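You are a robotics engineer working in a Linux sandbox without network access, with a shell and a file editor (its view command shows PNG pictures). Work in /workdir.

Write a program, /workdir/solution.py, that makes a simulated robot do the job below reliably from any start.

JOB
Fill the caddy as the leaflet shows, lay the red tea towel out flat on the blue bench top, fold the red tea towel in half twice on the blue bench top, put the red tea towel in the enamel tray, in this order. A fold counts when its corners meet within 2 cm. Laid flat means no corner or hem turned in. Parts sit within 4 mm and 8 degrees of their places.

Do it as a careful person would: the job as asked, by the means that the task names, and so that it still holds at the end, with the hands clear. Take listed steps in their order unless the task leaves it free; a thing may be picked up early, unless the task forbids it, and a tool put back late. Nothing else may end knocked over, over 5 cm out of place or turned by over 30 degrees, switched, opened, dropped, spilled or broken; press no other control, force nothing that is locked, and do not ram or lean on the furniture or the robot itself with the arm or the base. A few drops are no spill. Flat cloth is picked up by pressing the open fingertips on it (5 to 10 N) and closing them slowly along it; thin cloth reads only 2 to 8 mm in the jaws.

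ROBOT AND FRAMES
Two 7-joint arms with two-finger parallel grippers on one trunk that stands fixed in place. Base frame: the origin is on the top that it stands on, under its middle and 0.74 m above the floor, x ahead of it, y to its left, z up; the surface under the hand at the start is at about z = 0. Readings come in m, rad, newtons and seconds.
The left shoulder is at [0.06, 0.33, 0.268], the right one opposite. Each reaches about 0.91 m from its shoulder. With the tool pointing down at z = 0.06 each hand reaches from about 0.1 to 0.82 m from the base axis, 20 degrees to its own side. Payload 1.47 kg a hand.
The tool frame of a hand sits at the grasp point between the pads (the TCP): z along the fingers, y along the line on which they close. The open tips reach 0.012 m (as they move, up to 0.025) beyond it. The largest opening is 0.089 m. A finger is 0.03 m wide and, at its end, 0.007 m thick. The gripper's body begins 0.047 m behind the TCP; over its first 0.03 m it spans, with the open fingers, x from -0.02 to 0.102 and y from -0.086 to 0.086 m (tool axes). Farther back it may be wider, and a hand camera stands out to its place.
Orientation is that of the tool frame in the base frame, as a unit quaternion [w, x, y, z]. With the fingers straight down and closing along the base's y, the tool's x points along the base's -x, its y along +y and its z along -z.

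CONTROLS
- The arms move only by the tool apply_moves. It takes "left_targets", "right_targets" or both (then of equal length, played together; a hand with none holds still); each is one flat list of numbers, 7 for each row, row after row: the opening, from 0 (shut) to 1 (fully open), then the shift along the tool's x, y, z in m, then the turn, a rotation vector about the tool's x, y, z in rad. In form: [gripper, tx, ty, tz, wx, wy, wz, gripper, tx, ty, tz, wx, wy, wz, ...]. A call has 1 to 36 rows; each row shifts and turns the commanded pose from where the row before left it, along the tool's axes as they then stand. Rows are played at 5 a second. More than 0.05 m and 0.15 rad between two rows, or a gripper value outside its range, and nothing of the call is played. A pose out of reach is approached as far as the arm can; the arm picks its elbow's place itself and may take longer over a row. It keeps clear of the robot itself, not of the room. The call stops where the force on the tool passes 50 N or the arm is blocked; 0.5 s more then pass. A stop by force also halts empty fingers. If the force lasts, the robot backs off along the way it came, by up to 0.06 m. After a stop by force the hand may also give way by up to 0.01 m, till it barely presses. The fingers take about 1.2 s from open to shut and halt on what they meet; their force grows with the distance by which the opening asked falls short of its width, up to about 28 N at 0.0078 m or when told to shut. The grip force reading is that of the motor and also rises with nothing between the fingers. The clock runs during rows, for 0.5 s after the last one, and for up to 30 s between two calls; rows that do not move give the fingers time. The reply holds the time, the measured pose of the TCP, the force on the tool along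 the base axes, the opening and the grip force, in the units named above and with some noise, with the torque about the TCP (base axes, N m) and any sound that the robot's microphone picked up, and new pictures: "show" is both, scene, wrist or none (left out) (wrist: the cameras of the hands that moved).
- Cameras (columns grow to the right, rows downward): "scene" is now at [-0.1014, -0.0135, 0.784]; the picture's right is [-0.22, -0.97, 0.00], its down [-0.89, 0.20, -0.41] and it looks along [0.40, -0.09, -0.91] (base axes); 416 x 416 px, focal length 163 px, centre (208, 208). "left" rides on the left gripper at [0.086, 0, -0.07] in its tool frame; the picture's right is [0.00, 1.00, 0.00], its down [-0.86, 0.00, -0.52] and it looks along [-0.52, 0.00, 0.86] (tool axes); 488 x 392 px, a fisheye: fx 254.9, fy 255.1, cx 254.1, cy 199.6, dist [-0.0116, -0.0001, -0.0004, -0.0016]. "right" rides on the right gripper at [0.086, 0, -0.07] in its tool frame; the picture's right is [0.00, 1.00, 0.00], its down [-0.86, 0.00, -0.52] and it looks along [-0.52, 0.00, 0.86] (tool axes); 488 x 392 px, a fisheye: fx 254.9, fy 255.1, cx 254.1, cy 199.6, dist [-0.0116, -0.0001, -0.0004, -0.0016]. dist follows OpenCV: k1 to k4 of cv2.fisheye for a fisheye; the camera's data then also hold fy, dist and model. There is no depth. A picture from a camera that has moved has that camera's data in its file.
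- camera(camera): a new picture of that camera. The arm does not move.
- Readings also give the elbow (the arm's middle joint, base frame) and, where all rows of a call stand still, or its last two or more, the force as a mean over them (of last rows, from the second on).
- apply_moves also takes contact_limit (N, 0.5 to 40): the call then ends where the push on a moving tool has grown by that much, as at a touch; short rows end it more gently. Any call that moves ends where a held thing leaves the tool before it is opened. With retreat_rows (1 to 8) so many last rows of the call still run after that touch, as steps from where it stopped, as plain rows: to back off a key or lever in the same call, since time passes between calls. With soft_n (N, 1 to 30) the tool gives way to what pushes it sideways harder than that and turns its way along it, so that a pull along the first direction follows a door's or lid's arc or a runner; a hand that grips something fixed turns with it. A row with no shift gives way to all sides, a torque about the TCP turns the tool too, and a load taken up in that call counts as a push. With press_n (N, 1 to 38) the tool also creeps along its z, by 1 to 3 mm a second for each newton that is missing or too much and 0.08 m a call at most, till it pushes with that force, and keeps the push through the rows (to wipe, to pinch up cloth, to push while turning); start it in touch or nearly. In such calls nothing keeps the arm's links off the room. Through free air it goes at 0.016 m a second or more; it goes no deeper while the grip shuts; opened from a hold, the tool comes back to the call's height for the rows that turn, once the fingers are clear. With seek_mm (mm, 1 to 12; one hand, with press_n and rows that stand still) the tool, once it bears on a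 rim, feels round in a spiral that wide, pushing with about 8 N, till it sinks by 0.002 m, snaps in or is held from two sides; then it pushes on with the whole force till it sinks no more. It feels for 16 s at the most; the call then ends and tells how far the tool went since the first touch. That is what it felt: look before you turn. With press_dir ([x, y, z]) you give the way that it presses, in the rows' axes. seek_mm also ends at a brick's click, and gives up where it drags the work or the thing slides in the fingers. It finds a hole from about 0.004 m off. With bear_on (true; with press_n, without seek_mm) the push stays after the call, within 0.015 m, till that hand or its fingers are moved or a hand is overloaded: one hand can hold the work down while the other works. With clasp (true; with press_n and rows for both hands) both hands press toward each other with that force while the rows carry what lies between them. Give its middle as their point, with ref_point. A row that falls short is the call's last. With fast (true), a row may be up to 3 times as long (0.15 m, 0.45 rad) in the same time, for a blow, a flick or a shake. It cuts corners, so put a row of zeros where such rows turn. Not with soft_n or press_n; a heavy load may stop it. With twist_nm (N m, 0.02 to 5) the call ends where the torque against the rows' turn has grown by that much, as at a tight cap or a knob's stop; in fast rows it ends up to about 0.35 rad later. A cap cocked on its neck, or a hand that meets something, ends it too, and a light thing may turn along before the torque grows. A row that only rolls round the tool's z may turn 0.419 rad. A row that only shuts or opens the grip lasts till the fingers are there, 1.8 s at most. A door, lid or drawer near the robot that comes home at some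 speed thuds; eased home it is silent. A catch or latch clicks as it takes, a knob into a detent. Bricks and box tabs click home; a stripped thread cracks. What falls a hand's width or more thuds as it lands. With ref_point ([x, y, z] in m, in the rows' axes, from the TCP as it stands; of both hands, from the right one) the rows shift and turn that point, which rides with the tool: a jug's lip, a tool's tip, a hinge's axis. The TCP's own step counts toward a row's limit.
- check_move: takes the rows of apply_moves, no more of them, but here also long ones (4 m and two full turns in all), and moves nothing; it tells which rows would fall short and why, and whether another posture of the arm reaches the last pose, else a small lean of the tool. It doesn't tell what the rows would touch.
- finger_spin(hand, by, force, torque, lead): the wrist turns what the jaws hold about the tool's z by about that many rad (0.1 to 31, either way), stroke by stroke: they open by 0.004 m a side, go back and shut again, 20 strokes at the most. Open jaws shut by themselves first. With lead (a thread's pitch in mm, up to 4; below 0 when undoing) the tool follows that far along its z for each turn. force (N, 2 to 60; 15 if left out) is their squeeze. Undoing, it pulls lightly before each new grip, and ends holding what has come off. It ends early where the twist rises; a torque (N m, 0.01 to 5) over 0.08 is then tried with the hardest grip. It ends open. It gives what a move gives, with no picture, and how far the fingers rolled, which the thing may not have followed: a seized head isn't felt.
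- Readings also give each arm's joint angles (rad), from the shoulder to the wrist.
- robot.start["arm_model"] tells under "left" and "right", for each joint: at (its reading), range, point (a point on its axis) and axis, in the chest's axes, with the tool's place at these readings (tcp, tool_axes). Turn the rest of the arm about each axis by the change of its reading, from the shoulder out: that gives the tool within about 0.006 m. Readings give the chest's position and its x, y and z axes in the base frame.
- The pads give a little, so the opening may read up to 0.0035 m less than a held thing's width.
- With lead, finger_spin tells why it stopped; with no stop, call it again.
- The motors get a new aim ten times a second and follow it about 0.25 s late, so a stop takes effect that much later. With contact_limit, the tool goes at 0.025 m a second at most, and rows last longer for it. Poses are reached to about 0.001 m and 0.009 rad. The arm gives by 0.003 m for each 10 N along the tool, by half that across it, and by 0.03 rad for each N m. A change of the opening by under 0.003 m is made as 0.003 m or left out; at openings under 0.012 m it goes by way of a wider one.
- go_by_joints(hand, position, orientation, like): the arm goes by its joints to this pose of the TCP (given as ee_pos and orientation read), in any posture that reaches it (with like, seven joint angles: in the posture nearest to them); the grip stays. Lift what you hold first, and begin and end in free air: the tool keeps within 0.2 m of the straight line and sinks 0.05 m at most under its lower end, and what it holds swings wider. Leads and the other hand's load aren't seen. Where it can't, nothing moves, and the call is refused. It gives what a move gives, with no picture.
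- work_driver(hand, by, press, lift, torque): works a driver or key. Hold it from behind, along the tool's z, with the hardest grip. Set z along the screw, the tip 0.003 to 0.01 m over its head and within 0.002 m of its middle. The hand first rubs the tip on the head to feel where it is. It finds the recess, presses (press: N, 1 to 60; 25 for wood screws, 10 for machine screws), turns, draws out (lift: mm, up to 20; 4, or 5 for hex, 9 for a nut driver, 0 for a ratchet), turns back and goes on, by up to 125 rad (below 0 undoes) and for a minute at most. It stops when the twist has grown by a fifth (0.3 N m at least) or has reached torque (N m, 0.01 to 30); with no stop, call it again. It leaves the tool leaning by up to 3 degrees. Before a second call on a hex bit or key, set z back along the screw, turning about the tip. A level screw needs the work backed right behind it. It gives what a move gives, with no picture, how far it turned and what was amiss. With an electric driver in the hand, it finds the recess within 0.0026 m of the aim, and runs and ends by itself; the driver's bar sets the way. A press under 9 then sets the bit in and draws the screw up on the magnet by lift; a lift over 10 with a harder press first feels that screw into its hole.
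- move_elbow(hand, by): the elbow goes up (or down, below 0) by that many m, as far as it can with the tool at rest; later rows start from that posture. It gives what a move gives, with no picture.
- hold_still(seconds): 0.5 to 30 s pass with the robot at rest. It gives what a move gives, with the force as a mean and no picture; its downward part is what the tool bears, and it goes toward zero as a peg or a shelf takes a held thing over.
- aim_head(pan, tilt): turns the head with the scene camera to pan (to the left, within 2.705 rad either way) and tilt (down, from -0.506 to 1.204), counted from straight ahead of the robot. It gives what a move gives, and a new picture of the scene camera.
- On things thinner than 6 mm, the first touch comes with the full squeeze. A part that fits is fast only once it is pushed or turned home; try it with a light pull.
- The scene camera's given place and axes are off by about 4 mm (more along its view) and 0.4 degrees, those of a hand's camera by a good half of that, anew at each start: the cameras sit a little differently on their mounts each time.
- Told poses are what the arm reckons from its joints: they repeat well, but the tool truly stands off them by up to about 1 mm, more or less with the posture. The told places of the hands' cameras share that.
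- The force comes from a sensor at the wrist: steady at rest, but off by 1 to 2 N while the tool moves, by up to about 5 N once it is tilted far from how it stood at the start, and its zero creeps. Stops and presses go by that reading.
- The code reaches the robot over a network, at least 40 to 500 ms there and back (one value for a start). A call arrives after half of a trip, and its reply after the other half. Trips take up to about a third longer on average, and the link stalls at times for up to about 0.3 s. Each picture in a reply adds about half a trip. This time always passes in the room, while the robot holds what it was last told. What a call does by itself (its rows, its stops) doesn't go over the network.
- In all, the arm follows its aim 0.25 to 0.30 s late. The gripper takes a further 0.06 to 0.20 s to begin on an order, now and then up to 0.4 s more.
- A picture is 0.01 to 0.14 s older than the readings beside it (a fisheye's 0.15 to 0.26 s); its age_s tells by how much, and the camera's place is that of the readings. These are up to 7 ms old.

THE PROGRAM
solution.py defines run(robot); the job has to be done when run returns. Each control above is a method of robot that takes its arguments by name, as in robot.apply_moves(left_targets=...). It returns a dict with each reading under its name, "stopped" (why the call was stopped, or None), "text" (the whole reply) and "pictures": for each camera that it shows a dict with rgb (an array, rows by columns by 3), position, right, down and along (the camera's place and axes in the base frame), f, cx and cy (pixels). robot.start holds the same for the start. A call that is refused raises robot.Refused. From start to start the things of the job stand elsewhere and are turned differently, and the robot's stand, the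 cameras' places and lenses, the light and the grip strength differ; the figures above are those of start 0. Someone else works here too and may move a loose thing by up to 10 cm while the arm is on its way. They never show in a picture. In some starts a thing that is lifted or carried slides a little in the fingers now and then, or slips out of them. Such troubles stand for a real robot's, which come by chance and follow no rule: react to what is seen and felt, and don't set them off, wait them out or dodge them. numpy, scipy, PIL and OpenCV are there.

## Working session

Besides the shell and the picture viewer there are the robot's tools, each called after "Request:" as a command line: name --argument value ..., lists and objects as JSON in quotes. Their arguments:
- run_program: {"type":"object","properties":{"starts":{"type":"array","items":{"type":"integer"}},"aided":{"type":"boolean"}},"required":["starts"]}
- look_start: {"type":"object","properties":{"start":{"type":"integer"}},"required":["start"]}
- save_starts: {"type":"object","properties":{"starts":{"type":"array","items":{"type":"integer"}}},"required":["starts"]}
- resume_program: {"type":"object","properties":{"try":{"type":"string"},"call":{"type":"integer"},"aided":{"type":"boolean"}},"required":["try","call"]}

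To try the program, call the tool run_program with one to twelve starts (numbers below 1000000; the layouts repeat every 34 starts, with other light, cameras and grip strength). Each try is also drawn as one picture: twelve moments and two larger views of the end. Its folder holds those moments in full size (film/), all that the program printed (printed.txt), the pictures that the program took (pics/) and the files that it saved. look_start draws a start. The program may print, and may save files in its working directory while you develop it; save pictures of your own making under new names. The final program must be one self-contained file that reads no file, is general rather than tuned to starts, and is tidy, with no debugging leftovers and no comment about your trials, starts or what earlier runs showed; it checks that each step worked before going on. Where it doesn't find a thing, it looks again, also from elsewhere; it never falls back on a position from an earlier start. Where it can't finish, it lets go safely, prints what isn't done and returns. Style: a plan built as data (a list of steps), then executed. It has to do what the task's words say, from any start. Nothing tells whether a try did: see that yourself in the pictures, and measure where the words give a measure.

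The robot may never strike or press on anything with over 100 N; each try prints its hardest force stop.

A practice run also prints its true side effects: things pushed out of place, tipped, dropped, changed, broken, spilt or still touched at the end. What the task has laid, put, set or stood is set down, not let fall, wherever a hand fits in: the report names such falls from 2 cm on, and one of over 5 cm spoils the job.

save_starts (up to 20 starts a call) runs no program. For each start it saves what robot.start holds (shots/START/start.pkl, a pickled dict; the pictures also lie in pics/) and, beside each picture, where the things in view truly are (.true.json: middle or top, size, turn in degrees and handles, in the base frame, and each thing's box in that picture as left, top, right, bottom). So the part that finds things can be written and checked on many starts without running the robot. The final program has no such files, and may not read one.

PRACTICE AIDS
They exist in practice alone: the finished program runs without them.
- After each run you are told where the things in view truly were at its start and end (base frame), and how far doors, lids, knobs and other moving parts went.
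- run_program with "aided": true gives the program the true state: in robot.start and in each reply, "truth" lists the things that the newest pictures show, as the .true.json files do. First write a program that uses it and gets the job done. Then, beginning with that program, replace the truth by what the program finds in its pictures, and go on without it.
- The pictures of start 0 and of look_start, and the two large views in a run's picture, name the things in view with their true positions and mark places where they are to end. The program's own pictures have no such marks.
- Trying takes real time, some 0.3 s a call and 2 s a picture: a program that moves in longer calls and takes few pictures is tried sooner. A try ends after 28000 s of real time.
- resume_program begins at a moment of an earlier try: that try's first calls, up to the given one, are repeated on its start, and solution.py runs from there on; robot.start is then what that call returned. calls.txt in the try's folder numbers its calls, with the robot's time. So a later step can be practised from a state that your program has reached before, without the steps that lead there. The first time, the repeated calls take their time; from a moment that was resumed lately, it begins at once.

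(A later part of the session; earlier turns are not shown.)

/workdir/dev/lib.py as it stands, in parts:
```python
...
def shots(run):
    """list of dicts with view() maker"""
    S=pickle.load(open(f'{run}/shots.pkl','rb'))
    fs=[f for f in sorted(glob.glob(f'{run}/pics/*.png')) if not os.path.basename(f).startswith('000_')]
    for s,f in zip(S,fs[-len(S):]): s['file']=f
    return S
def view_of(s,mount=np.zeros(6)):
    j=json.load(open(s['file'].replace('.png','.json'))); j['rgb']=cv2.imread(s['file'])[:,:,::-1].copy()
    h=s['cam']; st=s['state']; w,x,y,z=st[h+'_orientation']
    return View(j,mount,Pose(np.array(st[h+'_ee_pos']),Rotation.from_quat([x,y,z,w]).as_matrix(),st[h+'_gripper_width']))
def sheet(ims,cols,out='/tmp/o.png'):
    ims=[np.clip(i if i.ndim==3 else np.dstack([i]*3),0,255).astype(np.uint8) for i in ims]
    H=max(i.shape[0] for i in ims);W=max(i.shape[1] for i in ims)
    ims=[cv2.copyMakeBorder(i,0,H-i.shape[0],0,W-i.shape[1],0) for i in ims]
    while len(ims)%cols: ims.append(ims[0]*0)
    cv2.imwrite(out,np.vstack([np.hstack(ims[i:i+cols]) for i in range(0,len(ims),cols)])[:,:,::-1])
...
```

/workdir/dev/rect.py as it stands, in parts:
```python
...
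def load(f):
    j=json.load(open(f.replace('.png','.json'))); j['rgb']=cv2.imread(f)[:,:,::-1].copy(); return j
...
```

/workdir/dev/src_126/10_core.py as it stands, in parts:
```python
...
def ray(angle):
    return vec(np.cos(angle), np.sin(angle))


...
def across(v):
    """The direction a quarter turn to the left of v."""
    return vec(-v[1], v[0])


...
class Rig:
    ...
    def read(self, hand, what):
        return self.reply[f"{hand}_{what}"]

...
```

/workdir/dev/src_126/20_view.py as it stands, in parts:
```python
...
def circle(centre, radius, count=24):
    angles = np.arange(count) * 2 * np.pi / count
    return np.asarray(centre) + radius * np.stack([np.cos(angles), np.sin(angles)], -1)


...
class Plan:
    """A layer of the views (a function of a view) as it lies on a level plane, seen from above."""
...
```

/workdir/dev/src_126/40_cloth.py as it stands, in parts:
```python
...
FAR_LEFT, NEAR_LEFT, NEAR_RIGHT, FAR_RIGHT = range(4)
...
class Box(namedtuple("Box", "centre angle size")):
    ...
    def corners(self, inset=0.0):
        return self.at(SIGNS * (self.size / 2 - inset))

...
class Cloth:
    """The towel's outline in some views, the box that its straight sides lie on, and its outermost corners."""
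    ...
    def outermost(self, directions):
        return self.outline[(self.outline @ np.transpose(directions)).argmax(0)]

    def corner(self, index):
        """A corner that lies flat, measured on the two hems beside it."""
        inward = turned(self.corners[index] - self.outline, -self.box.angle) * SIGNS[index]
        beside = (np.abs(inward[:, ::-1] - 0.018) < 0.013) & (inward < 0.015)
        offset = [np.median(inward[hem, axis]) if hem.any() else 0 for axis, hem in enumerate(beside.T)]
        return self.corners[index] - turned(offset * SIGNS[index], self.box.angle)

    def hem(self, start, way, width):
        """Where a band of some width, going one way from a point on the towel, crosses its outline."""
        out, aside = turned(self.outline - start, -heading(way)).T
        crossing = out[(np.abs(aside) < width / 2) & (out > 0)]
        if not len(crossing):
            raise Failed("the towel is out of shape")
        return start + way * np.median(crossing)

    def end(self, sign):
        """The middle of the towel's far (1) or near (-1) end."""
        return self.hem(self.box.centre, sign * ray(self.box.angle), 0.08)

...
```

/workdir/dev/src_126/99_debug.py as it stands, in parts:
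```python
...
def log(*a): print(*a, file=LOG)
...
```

View /tmp/o.png

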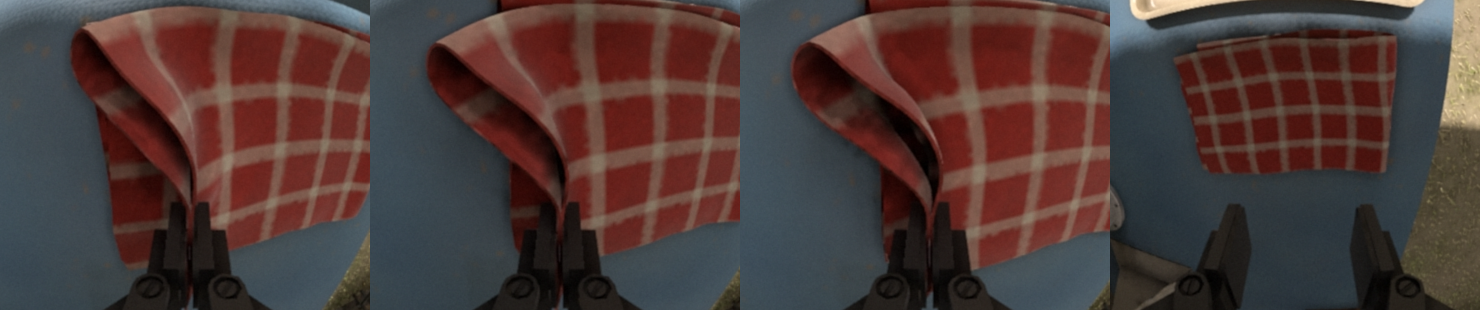

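```bash
cd /workdir; cat > dev/f2t.py <<'E'
import sys,re,glob,ast,numpy as np
np.set_printoptions(linewidth=220,suppress=True,precision=1)
rows=[];names=[]
for run in sys.argv[1:]:
  for d in sorted(glob.glob('/workdir/runs/%s_start*'%run)):
    try: L=open(d+'/log.txt').read()
    except: continue
    def al(tag,sub=''): return [np.array(ast.literal_eval(m),float) for m in re.findall(r'TOWEL %s %s (\[\[.*?\]\]) open'%(tag,sub),L)]
    f1=al('fold the towel in half'); f2=al('fold the towel in half again'); e=al('put the towel in the tray'); tu=al("turn the folded towel to the bench's edge")
    if not(f1 and len(f2)==2 and e): continue
    p,b,c,t=f2[0],f2[1],e[-1],tu[-1]
    low=lambda q:(q[0]+q[1])[:2]/2; up=lambda q:(q[2]+q[3])[:2]/2
    S=L[L.index('STEP fold the towel in half again'):]
    P=[np.array(ast.literal_eval(m))*1000 for m in re.findall(r'apply r (\[.*?\]) F',S)]
    B=[[np.array([float(x) for x in p.split()])*1000 for p in m] for m in re.findall(r'BELOW \[(.*?)\] \[(.*?)\]',L)]
    g=[float(x)*1000 for x in re.findall(r'GRIP \[(\S+)\]',S)[:4]]
    names.append(d[14:].replace('_start',':')+' L%d'%(int(d.split('start')[1])%34))
    rows.append((*(up(t)-P[2][:2]),t[2:,2].mean(),*(t[3]-t[2])[:2],*(up(p)-P[4][:2]),p[2:,2].mean()-P[4][2],*(up(b)-P[5][:2]),*(low(b)-low(p)),g[0],g[3],*(B[-1][1]-low(p)),*(p[0]-p[1])[:2],P[2][1]))
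A=np.array(rows)
print('            pre-hand(2) z  3-2(2)   look-hand(3)   end-hand(2)  moved(2)  g0 g3  seenerr(2) 0-1(2) y')
for i in np.argsort(A[:,9]): print('%-13s'%names[i],' '.join('%5.0f'%v if k not in(12,13) else '%5.1f'%v for k,v in enumerate(A[i])))
print('mean         ',' '.join('%5.1f'%v for v in A.mean(0)));print('sd           ',' '.join('%5.1f'%v for v in A.std(0)))
for k in (8,9,10,14,15): print('corr %2d      '%k,' '.join('%5.2f'%v for v in np.corrcoef(A.T)[k]))
E
python3 dev/f2t.py 112 114 116 117 124 125
```

```text
            pre-hand(2) z  3-2(2)   look-hand(3)   end-hand(2)  moved(2)  g0 g3  seenerr(2) 0-1(2) y
124:2007 L1      15   -56    -2     3     3   -16   -49   -10   -23   -57    -8    -7   2.9   2.9     2     4     2    -1  -167
117:466 L24      17   -54    -3     2     5   -14   -50    -9   -25   -57   -10    -7   2.9   2.9    -1     2     0     1  -199
125:1062 L8      16   -54    -2    -1    -5   -10   -49    -6   -21   -56     0    -0   2.7   2.7     2     4    -1     3  -166
124:2002 L30     13   -55     0     1     2   -14   -48   -12   -21   -56    -8    -6   3.0   3.0     2     5    -1     4  -200
116:463 L21      15   -53    -2    -1    -1    -7   -50    -6   -20   -56    -0     0   2.7   2.7     1     2     0    -1  -197
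124:1065 L11     11   -53    -4    -1     2   -13   -47   -12   -20   -56    -6    -2   2.9   2.9     2     4     1     5  -161
125:480 L4       14   -53    -2     0     0   -13   -47    -9   -21   -56    -0     0   2.7   2.7     3     4     0     3  -198
125:2003 L31     16   -53    -2    -2     2   -17   -44   -11   -19   -56     0     0   2.9   2.9     4     0    -1     4  -166
125:449 L7       16   -52    -2    -2     2   -16   -43   -12   -21   -55     0     0   2.7   2.7     2     3    -2     8  -202
116:457 L15      15   -55    -4     2     3   -10   -51    -8   -25   -55    -8    -6   2.5   2.8     4     2     1     1  -193
112:310 L4       16   -54    -2     2     2   -12   -49   -11   -23   -55   -10   -10   2.3   2.9     2     0     3     2  -196
114:438 L30      14   -55    -2     0     3   -17   -47   -13   -28   -55   -10    -8   2.8   2.8     2     4     4     3  -201
116:460 L18      14   -54    -4     0     3   -21   -42   -14   -26   -54   -11    -8   2.9   2.9     0    -2     0    -5  -199
114:443 L1       16   -52    -2     0     1   -11   -48    -8   -22   -54     0    -0   2.9   2.9    -0     4    -3     5  -165
125:478 L2       16   -53    -3    -1     0   -12   -48    -9   -26   -54    -8    -8   2.4   2.7     4     3     1     2  -198
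112:405 L31      16   -52    -4    -2     1   -15   -45   -11   -20   -54    -1    -0   2.9   2.9     2     4    -1     7  -166
125:17 L17       14   -53    -6     4     2   -20   -41   -14   -27   -54   -13   -10   2.6   2.9     0    -4     4    -8  -198
125:212 L8       12   -52    -4     2    -4    -9   -45    -6   -22   -54   -10    -8   2.9   2.9     4     0     2    -5  -167
117:475 L33      12   -52    -2     2     1   -19   -37   -18   -18   -54    -4    -2   2.9   2.9     4     2     3     1  -166
114:444 L2       15   -54    -1     0     2   -11   -49    -6   -27   -53   -10    -6   2.8   2.8     2     2    -1     5  -201
124:212 L8       13   -53    -3     0    -1   -16   -43   -12   -22   -53   -10    -9   2.9   2.9     4     2     3     1  -170
117:464 L22      15   -53    -2     1     2    -9   -49    -6   -24   -53   -10   -10   2.9   2.9     2     2     3     0  -196
117:470 L28      15   -52    -1    -2     2   -13   -46    -8   -24   -53    -7    -6   2.7   2.7     2     2    -1     3  -206
112:404 L30      18   -54    -0     4    -1   -21   -41   -13   -28   -53   -12    -6   2.4   2.7     4    -4     8   -15  -199
116:456 L14      16   -52    -2     1     0   -12   -47   -10   -24   -53    -8    -8   2.7   2.7     2     3    -1     4  -200
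112:403 L29      15   -54    -3     2     2   -20   -40   -15   -25   -53   -14   -10   2.3   2.6     2     4    -1     3  -195
124:207 L3       18   -53    -2    -1     0   -14   -46   -10   -28   -53    -9    -6   2.4   2.9     0     0    -1    -2  -198
125:404 L30      16   -52    -5     3    -1   -20   -42   -11   -34   -53   -12    -4   2.4   2.4     1    -2     6   -11  -196
112:406 L32      14   -52    -2    -2    -4    -8   -48    -3   -30   -52   -11    -8   2.6   2.9     2     5    -3     0  -205
117:473 L31      14   -52    -4     0     1   -12   -46    -8   -23   -52    -8    -7   2.4   2.7    -0     7    -1     0  -162
124:2003 L31     12   -53    -4     1     1   -18   -42   -12   -20   -52   -11    -6   2.9   2.9     6    -8     5   -12  -165
116:461 L19      17   -50    -4    -1    -5    -3   -49    -3   -22   -52     0     0   2.9   2.5    -2     6    -3     5  -201
114:447 L5       15   -50    -2    -1     0   -11   -44    -8   -20   -52    -1     0   2.7   2.7     1    -1     0    -4  -163
116:458 L16      15   -53    -4     1     0   -16   -43   -11   -22   -52    -8    -4   2.4   2.8     1     2     0    -1  -162
117:469 L27      16   -52    -2    -1    -4    -6   -46    -2   -26   -52   -10   -10   2.8   2.8     2    -0     1    -1  -204
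114:450 L8       18   -51    -3     2    -1   -13   -46    -8   -26   -52    -9    -5   2.4   2.9    -1     2    -2     2  -166
117:467 L25      14   -53    -2     0     1   -12   -47    -7   -26   -52   -10   -10   2.5   2.8     2     4    -1     1  -202
125:401 L27      16   -52    -5    -2    -2    -4   -48    -0   -29   -51    -8    -5   2.9   3.2    -0     4    -3     1  -198
112:400 L26      14   -51    -4     0     3   -14   -43   -10   -23   -51   -10    -8   2.7   2.7     5     1     2    -2  -200
116:453 L11      14   -50    -4    -1    -3    -4   -48    -1   -30   -50   -10    -5   2.7   2.7     5     2     0     4  -163
117:474 L32      15   -51     0     3    -1   -17   -43    -9   -29   -50   -10    -6   2.4   2.9     1     3     0     0  -202
124:30 L30       15   -51    -4    -1     0   -14   -43   -12   -26   -50   -11    -8   2.7   2.7     2     4    -3     5  -201
114:419 L11      14   -51    -2    -1     6    -2   -49    -1   -25   -50   -10    -7   2.4   2.9     2     5    -2     6  -166
112:401 L27       8   -52     2     1    -6    -2   -48    -6   -22   -50   -13   -12   2.9   2.9     0    -8     3   -17  -204
114:445 L3       17   -51    -1    -3     0   -13   -44    -8   -29   -50   -10    -6   2.9   2.9     2     2    -2     5  -202
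114:442 L0       14   -50    -4    -2    -2    -5   -46    -2   -22   -50    -2    -3   3.2   3.5     2     6    -3     4  -204
117:468 L26      18   -52    -4     0    -1   -10   -46    -0   -35   -50   -10    -2   2.4   2.4     2    -2    -1     5  -200
112:402 L28      16   -48    -4    -1    -5    -7   -44    -5   -24   -50    -4    -2   2.8   2.8     5    -1    -2     6  -204
117:472 L30      15   -52    -1    -1    -3     2   -49    -7   -23   -49   -10    -2   2.9   2.9     0     0    -1    -5  -202
117:471 L29      15   -47    -2     0     2    -0   -45     0   -22   -49    -1    -0   2.9   2.9     4    -1     1     4  -203
112:408 L0       12   -47    -2    -2     2     0   -44     2   -21   -49    -2    -1   2.9   2.9     6    -2    -1     7  -200
124:10 L10       17   -48    -4    -1    -1    -9   -43   -10   -20   -49     0     0   3.5   3.2     0     2    -4     5  -204
116:462 L20      17   -48    -4     1    -2    -6   -46    -2   -24   -49    -8    -6   2.9   2.9     2    -2    -1     5  -207
112:410 L2       17   -46    -4    -3     0    -2   -45     1   -21   -49     0     0   2.9   2.9     2     2    -3     5  -208
112:407 L33      18   -46    -4     0     6    -1   -44     2   -18   -48    -1    -1   2.9   2.9     0     2    -1     5  -166
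116:452 L10      16   -48    -1     0     5    -1   -46     2   -26   -48   -10    -5   3.0   3.0     2    -4     4    -3  -207
114:448 L6       14   -48    -1    -3     0    -2   -44    -1   -20   -48     0     0   2.9   2.9     1     4    -4     6  -169
114:446 L4       15   -46    -1    -2    -1    -3   -45     1   -27   -48    -8    -7   2.4   2.7     2     4    -5     4  -199
116:459 L17      15   -46    -2    -1     4     0   -44     0   -24   -48    -4    -0   2.7   2.7     4     0    -3     7  -208
125:479 L3       16   -47     0    -2    -1    -1   -44     1   -24   -48    -2    -2   2.7   2.7     2    -1     0     6  -204
117:465 L23      16   -47    -5    -1    -5    -1   -42     4   -24   -48     0     0  10.4  10.4     2     4    -3     6  -166
124:14 L14       17   -48    -2     1     6    -0   -44     0   -24   -48    -8    -6   2.9   2.9     2     2     1     3  -204
116:455 L13      17   -45    -2    -3     2    -2   -43     2   -23   -47    -1     0   2.7   2.7     4    -2    -4     8  -209
125:476 L0       16   -46    -2    -3    -1     0   -44    -2   -21   -47    -0     0   3.0   3.0     2    -0     0     3  -206
112:409 L1       16   -43    -2    -2     2    -1   -41     0   -22   -46     0     0   2.7   2.7     3    -1    -2     8  -172
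116:454 L12      16   -43    -2    -3     1    -2   -39    -1   -22   -46     0     0   2.7   2.7     4    -0    -5     7  -206
125:477 L1       17   -43    -1    -1    -6     1   -42     3   -20   -45     0     0   2.7   2.3    -2     4    -3     3  -171
124:214 L10      11   -46    -2     2     7    -1   -42     2   -28   -45   -11    -6   2.7   2.7     2     2    -1     5  -216
mean           15.1 -50.7  -2.5  -0.2   0.3  -9.2 -45.2  -6.0 -23.9 -51.5  -6.3  -4.4   2.9   2.9   2.1   1.5  -0.3   1.7 -190.6
sd              1.9   3.2   1.5   1.8   2.9   6.6   2.8   5.4   3.5   3.1   4.5   3.5   0.9   0.9   1.7   3.1   2.6   5.2  17.1
corr  8       -0.20  0.18  0.07 -0.24  0.03  0.16  0.09 -0.06  1.00 -0.06  0.64  0.44  0.09  0.02  0.07  0.05 -0.15  0.17  0.37
corr  9        0.17  0.90  0.13 -0.37 -0.06  0.74  0.43  0.76 -0.06  1.00  0.23  0.28  0.17  0.14  0.07 -0.21 -0.40  0.26 -0.24
corr 10        0.26  0.53  0.04 -0.60 -0.13  0.43  0.11  0.38  0.64  0.23  1.00  0.89  0.26  0.17 -0.04  0.23 -0.52  0.56  0.18
corr 14       -0.29  0.12  0.01 -0.10  0.15 -0.01  0.23  0.02  0.07  0.07 -0.04 -0.01 -0.04 -0.04  1.00 -0.30  0.21  0.06 -0.07
corr 15        0.10 -0.14 -0.15 -0.20  0.01 -0.02 -0.31 -0.02  0.05 -0.21  0.23  0.10  0.09  0.10 -0.30  1.00 -0.48  0.55  0.21
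```

```bash
cd /workdir; cat > dev/hemev.py <<'E'
exec(open('/workdir/dev/lib.py').read())
from multiprocessing import Pool
cv2.setNumThreads(1)
def job(r):
    try: sh=shots(r)
    except Exception: return
    k=[i for i,s in enumerate(sh) if s['tag']=='fold the towel in half again']
    if len(k)!=2: return
    s=sh[k[0]-1]; v=view_of(s,s['mount']); c=Cloth([v]); t=np.array(s['truth']['red tea towel']['own_corners'])
    a=ray(c.box.angle); l=across(a); up=t[2:,:2].mean(0); o=[]
    for d,w in ((0.4,0.05),(0.41,0.02),(0.42,0.02),(0.43,0.016),(0.435,0.012),(0.44,0.01)):
        try: o.append(1000*(c.hem(c.end(-1)+d*a,-l,w)-up)@l)
        except Failed: o.append(np.nan)
    o+=[1000*(c.corners[FAR_RIGHT]-up)@l,1000*(c.corner(FAR_RIGHT)-up)@l,1000*(c.end(-1)+0.451*a-up)@a,1000*(c.corner(FAR_RIGHT)-up)@a,1000*(c.end(1)-up)@a]
    s2=sh[k[0]]; c2=Cloth([view_of(s2,s2['mount'])]); t2=np.array(s2['truth']['red tea towel']['own_corners']); low=t2[:2,:2].mean(0)
    p=c2.outermost(-a-l); o+=list(1000*(p-low)); 
    o+=list(1000*(c2.corner(NEAR_RIGHT)-low))
    im=cv2.resize(Plan([v],lambda v:v.rgb[...,0],((up[0]-0.12,up[0]+0.02),(up[1]-0.03,up[1]+0.04)),0.003,0.0005).value,None,fx=1,fy=1)
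    im=np.dstack([Plan([v],lambda v:v.rgb[...,j].copy(),((up[0]-0.12,up[0]+0.02),(up[1]-0.03,up[1]+0.04)),0.003,0.0005).value for j in range(3)])[:280,:140].copy()
    for q in c.outline: cv2.circle(im,(int((q[1]-up[1]+0.03)*2000),int((q[0]-up[0]+0.12)*2000)),0,(0,255,0))
    for q in t[2:]: cv2.circle(im,(int((q[1]-up[1]+0.03)*2000),int((q[0]-up[0]+0.12)*2000)),2,(255,255,0))
    return r[5:],o,im
R=[d for n in (112,114,116,117,124,125) for d in sorted(glob.glob('runs/%d_start*'%n))]
with Pool(os.cpu_count()) as p: R=[r for r in p.map(job,R) if r]
A=np.array([r[1] for r in R]); np.set_printoptions(precision=1); print(len(R)); print(np.nanmean(A,0)); print(np.nanstd(A,0)); print(np.nanmin(A,0)); print(np.nanmax(A,0)); print(np.isnan(A).sum(0))
R.sort(key=lambda r:r[1][0]); sheet([r[2] for r in R[:10]+R[-10:]],10)
E
time python3 dev/hemev.py
```

```text
68
[-1.4 -1.2  0.8  6.5  6.7 10.9  3.1  2.1  0.8 -0.1 -2.9  2.1  1.5 -2.   0.9]
[ 3.1  2.8  2.6 12.5 14.6 17.7  2.4  2.4  1.9  2.1  5.7  1.7  3.1  1.6  3. ]
[ -9.1  -9.3  -7.8  -6.2  -8.1  -8.1  -7.   -7.7  -3.1  -4.2 -17.2  -1.5  -8.5  -5.9  -7. ]
[ 3.2  3.1  5.2 52.2 62.6 59.  10.5  6.5  8.2  5.4  5.   6.5  7.   2.3  5.9]
[0 0 0 0 0 0 0 0 0 0 0 0 0 0 0]
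real	0m13.024s
user	0m22.062s
sys	0m2.505s
```

View /tmp/o.png

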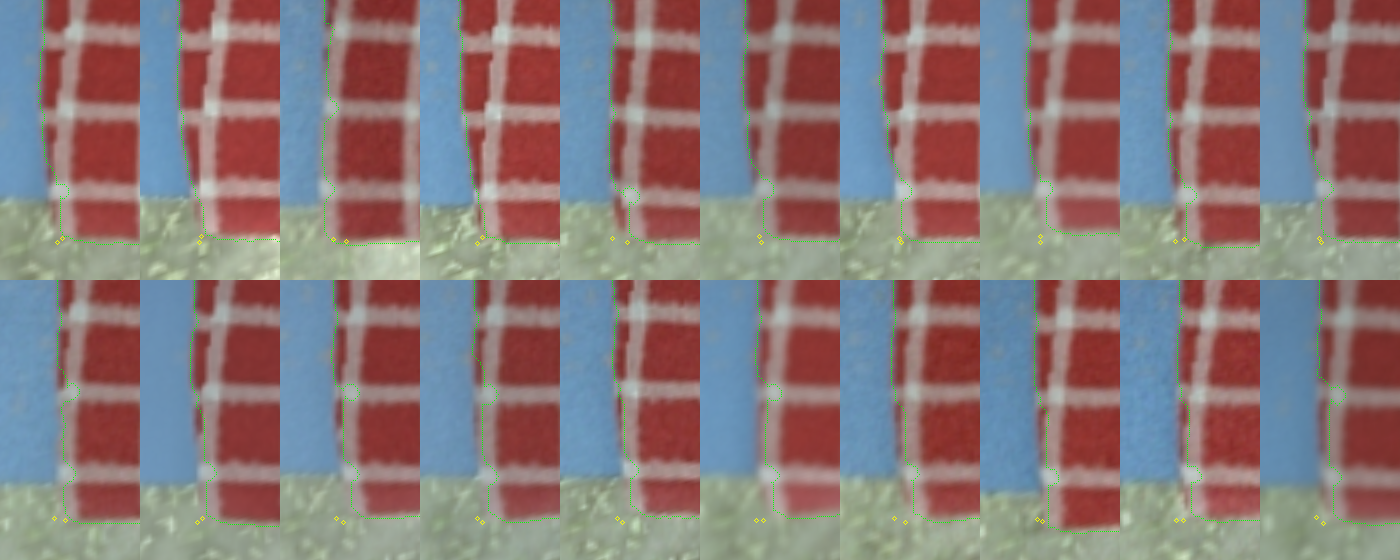

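```bash
cd /workdir; cat >> dev/hemev.py <<'E'
import ast
E_,M_,H_=[],[],[]
for name,o,_ in R:
    L=open('runs/'+name+'/log.txt').read()
    al=lambda tag:[np.array(ast.literal_eval(m),float) for m in re.findall(r'TOWEL %s  (\[\[.*?\]\]) open'%tag,L)]
    f2=al('fold the towel in half again'); e=al('put the towel in the tray')
    if not e: continue
    E_.append(e[-1]*[-1,-1,1]); M_.append((f2[1]-f2[0])[:2,:2].mean(0)); H_.append(o)
pickle.dump((np.array(E_),np.array(M_),np.array(H_)),open('/tmp/hem.pkl','wb'))
E
python3 dev/hemev.py >/dev/null; python3 - <<'E'
import pickle,numpy as np
np.set_printoptions(precision=1,suppress=True,linewidth=200)
E,M,H=pickle.load(open('/tmp/hem.pkl','rb'))
gap=lambda E:np.linalg.norm(E[:,:,None]-E[:,None],axis=-1).max((1,2))
def best(E,name):
    o=[]
    for dx in range(-4,14):
        for dy in range(-12,13):
            X=E.copy(); X[:,2:,:2]+=(dx,dy); g=gap(X); o.append(((g**4).mean()**.25,dx,dy,np.percentile(g,(50,75,90,95,100)),(g>=17).sum()))
    print(name,min(o,key=lambda r:r[0]))
g=gap(E); print('now',(g**4).mean()**.25,np.percentile(g,(50,75,90,95,100)),(g>=17).sum()); best(E,'recentred')
for undo in (0,1):
  for nm,new in (('0.4',H[:,0]),('corners',H[:,6]),('corner',H[:,7]),('mix',(H[:,7]+H[:,2])/2),('mix2',(H[:,7]+H[:,0])/2)):
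    X=E.copy(); X[:,2:,1]-=0.88*(new-H[:,0])[:,None]
    if undo: X[:,:2,:2]-=M[:,None]
    best(X,'undo%d %s'%(undo,nm))
X=E.copy(); X[:,2:,:2]+=(X[:,:2,:2].mean(1)-X[:,2:,:2].mean(1))[:,None]; best(X,'ideal')
print('pair spreads', np.percentile(np.linalg.norm(E[:,0]-E[:,1],axis=1),(50,90,100)),np.percentile(np.linalg.norm(E[:,2]-E[:,3],axis=1),(50,90,100)))
print((E[:,0]-E[:,1]).mean(0),(E[:,0]-E[:,1]).std(0),(E[:,3]-E[:,2]).mean(0),(E[:,3]-E[:,2]).std(0))
E
```

```text
now 13.809415233959538 [10.4 12.8 14.9 18.4 28.1] 5
recentred (np.float64(12.706908783516827), -2, 4, array([ 9.7, 11.9, 15.1, 17.3, 24. ]), np.int64(5))
undo0 0.4 (np.float64(12.706908783516827), -2, 4, array([ 9.7, 11.9, 15.1, 17.3, 24. ]), np.int64(5))
undo0 corners (np.float64(12.726641891516543), -2, 8, array([10. , 12.2, 15.2, 16.9, 24. ]), np.int64(3))
undo0 corner (np.float64(12.611421266972052), -2, 7, array([10. , 11.7, 14.8, 17.1, 24. ]), np.int64(4))
undo0 mix (np.float64(12.645494935421384), -2, 6, array([10. , 11.8, 14.5, 16.9, 24.2]), np.int64(4))
undo0 mix2 (np.float64(12.57867253911549), -2, 5, array([ 9.7, 11.8, 14.2, 16.6, 24. ]), np.int64(4))
undo1 0.4 (np.float64(12.432929048080151), 5, 8, array([ 9. , 11.6, 14.2, 17.6, 24. ]), np.int64(5))
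undo1 corners (np.float64(12.392579641011435), 5, 12, array([ 9.5, 11.8, 14.9, 17.4, 24. ]), np.int64(4))
undo1 corner (np.float64(12.287693994498618), 5, 11, array([ 9.3, 11.2, 14.8, 17.5, 24. ]), np.int64(4))
undo1 mix (np.float64(12.31822723687241), 5, 11, array([ 9.6, 11.9, 15.3, 15.9, 24. ]), np.int64(3))
undo1 mix2 (np.float64(12.279765630975678), 5, 10, array([ 9.3, 11.6, 14.5, 17.3, 24. ]), np.int64(4))
ideal (np.float64(9.728852531003287), 0, 0, array([ 6. ,  7.7,  9.5, 12.8, 24. ]), np.int64(1))
pair spreads [ 4.9  9.2 24. ] [ 4.6  8.3 12.3]
[-1.7  1.2  1.4] [2.7 5.7 0.6] [-3.4  1.6 -1.6] [2.5 2.7 0.6]
```

```bash
cd /workdir; python3 - <<'E'
import pickle,numpy as np
from scipy.optimize import minimize
np.set_printoptions(precision=1,suppress=True,linewidth=200)
E,M,H=pickle.load(open('/tmp/hem.pkl','rb'))
C=[[[0.52, 0.114, 0.007], [0.519, 0.119, 0.005], [0.517, 0.118, 0.009], [0.518, 0.116, 0.008]],
[[0.513, 0.102, 0.006], [0.507, 0.11, 0.005], [0.511, 0.115, 0.009], [0.512, 0.117, 0.007]],
[[0.522, 0.111, 0.007], [0.518, 0.118, 0.005], [0.514, 0.117, 0.01], [0.521, 0.116, 0.008]],
[[0.522, 0.111, 0.006], [0.52, 0.118, 0.005], [0.514, 0.126, 0.009], [0.516, 0.122, 0.007]],
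[[0.53, 0.209, 0.006], [0.527, 0.212, 0.005], [0.525, 0.208, 0.01], [0.53, 0.208, 0.008]],
[[0.513, 0.114, 0.006], [0.511, 0.118, 0.005], [0.513, 0.121, 0.009], [0.517, 0.122, 0.007]],
[[0.517, 0.118, 0.006], [0.517, 0.109, 0.005], [0.509, 0.127, 0.01], [0.519, 0.122, 0.008]],
[[0.52, 0.115, 0.006], [0.518, 0.116, 0.005], [0.509, 0.118, 0.009], [0.516, 0.114, 0.008]],
[[0.516, 0.117, 0.007], [0.511, 0.124, 0.005], [0.513, 0.115, 0.01], [0.52, 0.115, 0.008]],
[[0.509, 0.118, 0.006], [0.504, 0.12, 0.005], [0.512, 0.127, 0.008], [0.513, 0.124, 0.007]],
[[0.522, 0.117, 0.006], [0.519, 0.121, 0.005], [0.516, 0.123, 0.01], [0.519, 0.12, 0.008]],
[[0.473, 0.166, 0.006], [0.47, 0.17, 0.005], [0.47, 0.164, 0.01], [0.472, 0.165, 0.008]]]
E=np.concatenate([E,np.array(C)*[-1000,-1000,1000]]); E=E[(E[:,0,1]-E[:,1,1])>-13]; print(len(E))
gap=lambda E:np.linalg.norm(E[:,:,None]-E[:,None],axis=-1).max((1,2))
def X(p):
    Y=E.copy(); Y[:,2:,:2]+=p[:2]; Y[:,0,:2]+=p[2:4]; Y[:,3,:2]+=p[4:6]; return gap(Y)
for k in (3,6,10):
  for free in (2,6):
    f=lambda p:(X(np.r_[p,np.zeros(6-free)])**k).mean()**(1/k)
    r=minimize(f,np.zeros(free),method='Powell'); g=X(np.r_[r.x,np.zeros(6-free)]); print(k,r.x,'%.1f -> %.1f'%(f(np.zeros(free)),r.fun),np.percentile(g,(50,75,90,95,100)))
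print(np.percentile(gap(E),(50,75,90,95,100)))
E
```

```text
77
3 [-1.4  3. ] 11.5 -> 10.7 [ 9.2 11.7 13.9 16.1 17.1]
3 [-2.2  2.4  2.2 -3.5  3.5 -2.4] 11.5 -> 9.9 [ 8.6 10.9 12.9 14.  17.4]
6 [-1.3  3. ] 12.9 -> 11.9 [ 9.2 11.7 14.  16.1 17.2]
6 [-2.   3.3  2.4 -2.2  3.1 -3.2] 12.9 -> 11.1 [ 8.8 10.8 13.4 14.2 16.7]
10 [-1.1  3. ] 14.4 -> 13.0 [ 9.2 11.7 14.  16.  17.2]
10 [-1.7  4.   2.2 -1.4  2.6 -3.7] 14.4 -> 12.1 [ 8.9 10.8 13.6 14.4 16.1]
[10.3 12.6 14.9 16.5 20.3]
```

```bash
cd /workdir; ls dev dev/src; diff -r dev/src dev/src_126; grep -n "def fold_across" -A75 dev/src/45_fold.py
```

```text
dev:
base0.py
base1.py
build.sh
cads.py
crop.py
cv.py
e2.py
ed.py
ends.py
evc.py
evs.py
exp_fold1.py
exp_fold1b.py
f1.py
f2.py
f2s.py
f2t.py
f3.py
f4.py
f5.py
f6.py
f7.py
f8.py
f9.py
final.py
final_v1.py
g1.py
g2.py
gaps.py
glare.py
hemev.py
kin.py
known.py
lay.png
lib.py
lp.py
lying.pkl
lying.py
lying2.py
m.py
m_left0.png
m_left1.png
m_left2.png
m_right0.png
m_right1.png
m_right2.png
m_scene0.png
m_scene1.png
m_scene2.png
mk.sh
mock.py
mockfill.py
mont.py
mounts.pkl
moved.py
old_45_fold.py
pv.py
rect.py
sc.py
seq.py
show.sh
solution_118.py
solution_126.py
space.py
src
src_088
src_092
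src_104
src_115
src_118
src_124
src_126
src_pinch
sum.py
surv.py
t1.py
t2.py
t3.py
t4.py
tab.py
tab.txt
tab2.py
tagpics.py
tipeval.py
tipeval2.py
tl.sh
trays.py
truth.pkl
v.png
v2.png
vw.py
x.sh

dev/src:
10_core.py
20_view.py
30_caddy.py
35_fill.py
40_cloth.py
45_fold.py
90_main.py
97_exp.py
98_known.py
99_debug.py
diff -r dev/src/97_exp.py dev/src_126/97_exp.py
1,13c1,46
< 
< 
< def landexp(robot, stations, spy=True):
<     """from the second fold's look on"""
<     rig = Rig(robot); w = dev_resume(rig); TAG[0] = 'land'
<     pose = rig.pose(RIGHT); a = yaw_of(pose.axes) - rad(90); ahead, left = ray(a), across(ray(a))
<     guess = (pose.point + 0.026 * pose.axes[:, 2])[:2] - 0.145 * ahead - 0.087 * left
<     near = corner_below(rig.look(RIGHT), guess, -ahead - left)
<     for out, aside, z, lean in stations:
<         w.carry(ahead, {RIGHT: [(near + out * ahead + (0.052 + aside) * left, z, lean)]})
<         if spy: peek(str((out, aside, z)))
<     w.unhand([RIGHT], -ahead, 0.05)
<     w.see(near + 0.115 * ahead + 0.08 * left, 0.28, rad(90))
---
> def hemexp(robot, force=3.0, start=0.065, spots=(-0.125, 0.125)):
>     rig = Rig(robot); w = dev_resume(rig); TAG[0] = 'hem'
>     goal = Box(vec(0.414, -0.256), 0.0, TOWEL_SIZE)
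>     w.see(goal.centre)
>     for x in spots:
>         box = w.cloth.box
>         way = [box.at((x, box.size[1] / 2 - start)), goal.at((x, 0.225))]
>         pin = box.at((x, -0.14))
>         paths = w.come_down(w.fingertips({LEFT: [(p, 0.0) for p in way], RIGHT: [(pin, 0.0)]}))
>         rig.shift([RIGHT], 0, rest=4, press_n=8, bear_on=True)
>         w.draw({LEFT: paths[LEFT]}, force=force, step=0.008)
>         rig.rise([RIGHT], 0.08)
>         w.see(goal.centre)
> def hemexp2(robot, pinforce=4.0, force=8, start=0.03, spots=(-0.125, 0.125), stroke=0.07):
>     rig = Rig(robot); w = dev_resume(rig); TAG[0] = 'hem'
>     goal = Box(vec(0.414, -0.256), 0.0, TOWEL_SIZE)
>     w.see(goal.centre)
>     for x in spots:
>         box = w.cloth.box
>         pin = w.cloth.hem(box.at((x, 0)), vec(0, 1), 0.03) - (0, start)
>         way = [pin - (0, 0.3), pin - (0, 0.3 + stroke)]
>         paths = w.come_down(w.fingertips({RIGHT: [(p, 0.0) for p in way], LEFT: [(pin, 0.0)]}))
>         rig.shift([LEFT], 0, rest=4, press_n=pinforce, bear_on=True)
>         w.draw({RIGHT: paths[RIGHT]}, force=force, step=0.008)
>         rig.look(LEFT); note(None, 'drawn')
>         rig.rise([LEFT], 0.08)
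>         w.see(goal.centre)
> def hemexp3(robot, lean=35, spots=(-0.135, -0.03, 0.12), z0=0.003, way=None):
>     rig = Rig(robot); w = dev_resume(rig); TAG[0] = 'hem'
>     goal = Box(vec(0.414, -0.256), 0.0, TOWEL_SIZE)
>     w.see(goal.centre); out = vec(0, 1)
>     for x in spots:
>         box = w.cloth.box
>         hem = w.cloth.hem(box.at((x, 0)), out, 0.03)
>         axes = down(0, rad(lean), -out)
>         stations = way or [(-0.06, 0.012), (-0.06, z0), (-0.024, z0), (-0.012, 0.018), (0.0, 0.03), (0.02, 0.036)]
>         path = [by_finger(vec(hem + o * out, z), axes, 0.088, -out) for o, z in stations]
>         paths = w.come_down({LEFT: path, **w.fingertips({RIGHT: [(hem - 0.37 * out, 0.0)]})})
>         rig.shift([RIGHT], 0, rest=4, press_n=8, bear_on=True)
>         rig.move({LEFT: path[1:3]}, step=0.004); rig.look(LEFT); note(None, 'pushed')
>         rig.move({LEFT: path[3:]}, step=0.004); rig.look(LEFT); note(None, 'lifted')
>         rig.rise(HANDS, 0.1)
>         w.see(goal.centre)
> def hemexp4(robot):
>     rig = Rig(robot); w = dev_resume(rig); TAG[0] = 'hem'
>     w.see(vec(0.414, -0.256)); w.turn_out_hem(RIGHT); w.see(vec(0.414, -0.256)); w.turn_out_hem(LEFT); w.lay_flat()
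diff -r dev/src/98_known.py dev/src_126/98_known.py
2c2
< KNOWN = [([0.395, 0.045, 0.494, -0.698], [0.00247, 0.00139, 0.00379, -0.0053, -6e-05, -0.00497], 0.599, 90.0), ([0.395, 0.045, 0.513, -0.635], [0.00111, -0.00048, 0.00017, -0.00165, 0.00018, -0.00169], 0.597, 90.0), ([0.395, 0.095, 0.516, -0.576], [-0.00046, 0.00379, -0.00191, -0.00345, 0.01187, 0.00741], 0.597, 90.0), ([0.395, 0.145, 0.505, -0.561], [-0.00023, 0.0001, -0.00112, -0.00315, 0.00578, 0.00306], 0.599, 90.0)]
---
> KNOWN = [([0.395, 0.095, 0.512, -0.637], [0.00183, 8e-05, 0.00086, -0.00178, 0.00235, -0.00144], 0.598, 90.0)]
363:    def fold_across(self):
364-        """Scoop up the end that hangs over the edge, draw the strip out and carry that end over to the other one.
365-
366-        The hand leans well forward as it rises, or the corner that it does not hold would stay turned back.
367-        """
368-        box, corners = self.cloth.box, self.cloth.corners
369-        ahead, left = ray(box.angle), across(ray(box.angle))
370-
371-        def arc(corner, *stations):
372-            """Stations are (ahead of the corner, to the left, height, lean)."""
373-            self.carry(ahead, {RIGHT: [(corner + out * ahead + (0.052 + aside) * left, z, lean)
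374-                                       for out, aside, z, lean in stations]})
375-
376-        self.check_size(FOLDED_ONCE, "the first fold has not held")
377-        far = self.cloth.hem(self.cloth.end(-1) + 0.4 * ahead, -left, 0.05) + 0.051 * ahead
378-        self.scoop({RIGHT: far + 0.052 * left}, ahead, 0.024)
379-        pull = 0.718 - far[0]
380-        arc(far, (-0.015, 0, 0.023, 20), (0.022, 0, 0.035, -10), (pull, 0, 0.06, -55))
381-        near = corners[NEAR_RIGHT] + (pull + 0.045) * ahead - 0.015 * left
382-        arc(near, (0.31, 0, 0.13, -55), (0.22, 0.025, 0.15, -45), (0.145, 0.035, 0.11, -32))
383-        near = corner_below(self.rig.look(RIGHT), near, -ahead - left)
384-        arc(near, (0.075, 0.03, 0.052, -25), (0.04, 0.007, 0.025, -20),
385-            (0.027, -0.007, 0.016, -20), (0.022, -0.007, 0.016, -20))
386-        self.unhand([RIGHT], -ahead, 0.05)
387-        self.see(near + 0.115 * ahead + 0.08 * left, 0.28, rad(90))
388-        self.check_size(FOLDED_TWICE, "the towel is not folded twice")
389-
390-    # -- into the tray
391-
392-    def turn_stack(self):
393-        """Turn the folded towel half round, so that its four hems hang a little over the bench's far edge."""
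394-        box = self.cloth.box
395-        middle = vec(self.edge - 0.19, min(self.tray.centre[1] - 0.28, -0.19))
396-        size = vec(length(self.cloth.end(1) - self.cloth.end(-1)), box.size[1])
397-        self.overhanging = Box(vec(self.edge + 0.026 - size[0] / 2, middle[1]), 0.0, size)
398-        way = [Box(middle, angle, size) for angle in (box.angle, rad(90), rad(180))]
399-        way.append(Box(self.overhanging.centre + (0.005, 0), rad(180), size))
400-        self.slide([box, *way], {RIGHT: ((0, 0), rad(-90))}, **SPREAD)
401-        self.hang_over_edge()
402-
403-    def put_in_tray(self):
404-        """Scoop up all four hems, lift the towel and lay it out along the tray's floor."""
405-        box = self.cloth.box
406-        self.check_size(FOLDED_TWICE, "the second fold has not held")
407-        self.see_tray()
408-        ahead, side = ray(box.angle), box.size[1] / 2 - 0.07
409-        start = self.cloth.end(1) + side * across(ahead)
410-        self.scoop({RIGHT: start}, ahead, 0.035)
411-        rising = [(0.032, 0.03, 30), (0.055, 0.11, 15), (0.12, 0.2, 0), (0.19, 0.26, 0)]
412-        self.carry(ahead, {RIGHT: [(start - back * ahead, z, lean) for back, z, lean in rising]})
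413-        laying = [(-0.13, 0.26, 0), (-0.115, 0.205, 0), (-0.055, 0.163, 5),
414-                  (0.022, 0.097, 15), (0.065, 0.045, 25), (0.078, 0.022, 25)]
415-        self.carry(ray(self.tray.angle), {RIGHT: [(self.tray.at((x, side)), z, lean) for x, z, lean in laying]}, 0.016)
416-        self.unhand([RIGHT], ray(self.tray.angle), 0.04)
417-        self.see(self.tray.centre, 0.3, rad(90))
418-        log("RIM %.4f" % self.tray.outside(self.cloth.outline).max())
419-        self.check_size(FOLDED_TWICE, "the towel has not stayed folded")
420-        if self.tray.outside(self.cloth.outline).max() > 0.005:
421-            raise Failed("the towel hangs over the tray's rim")
```

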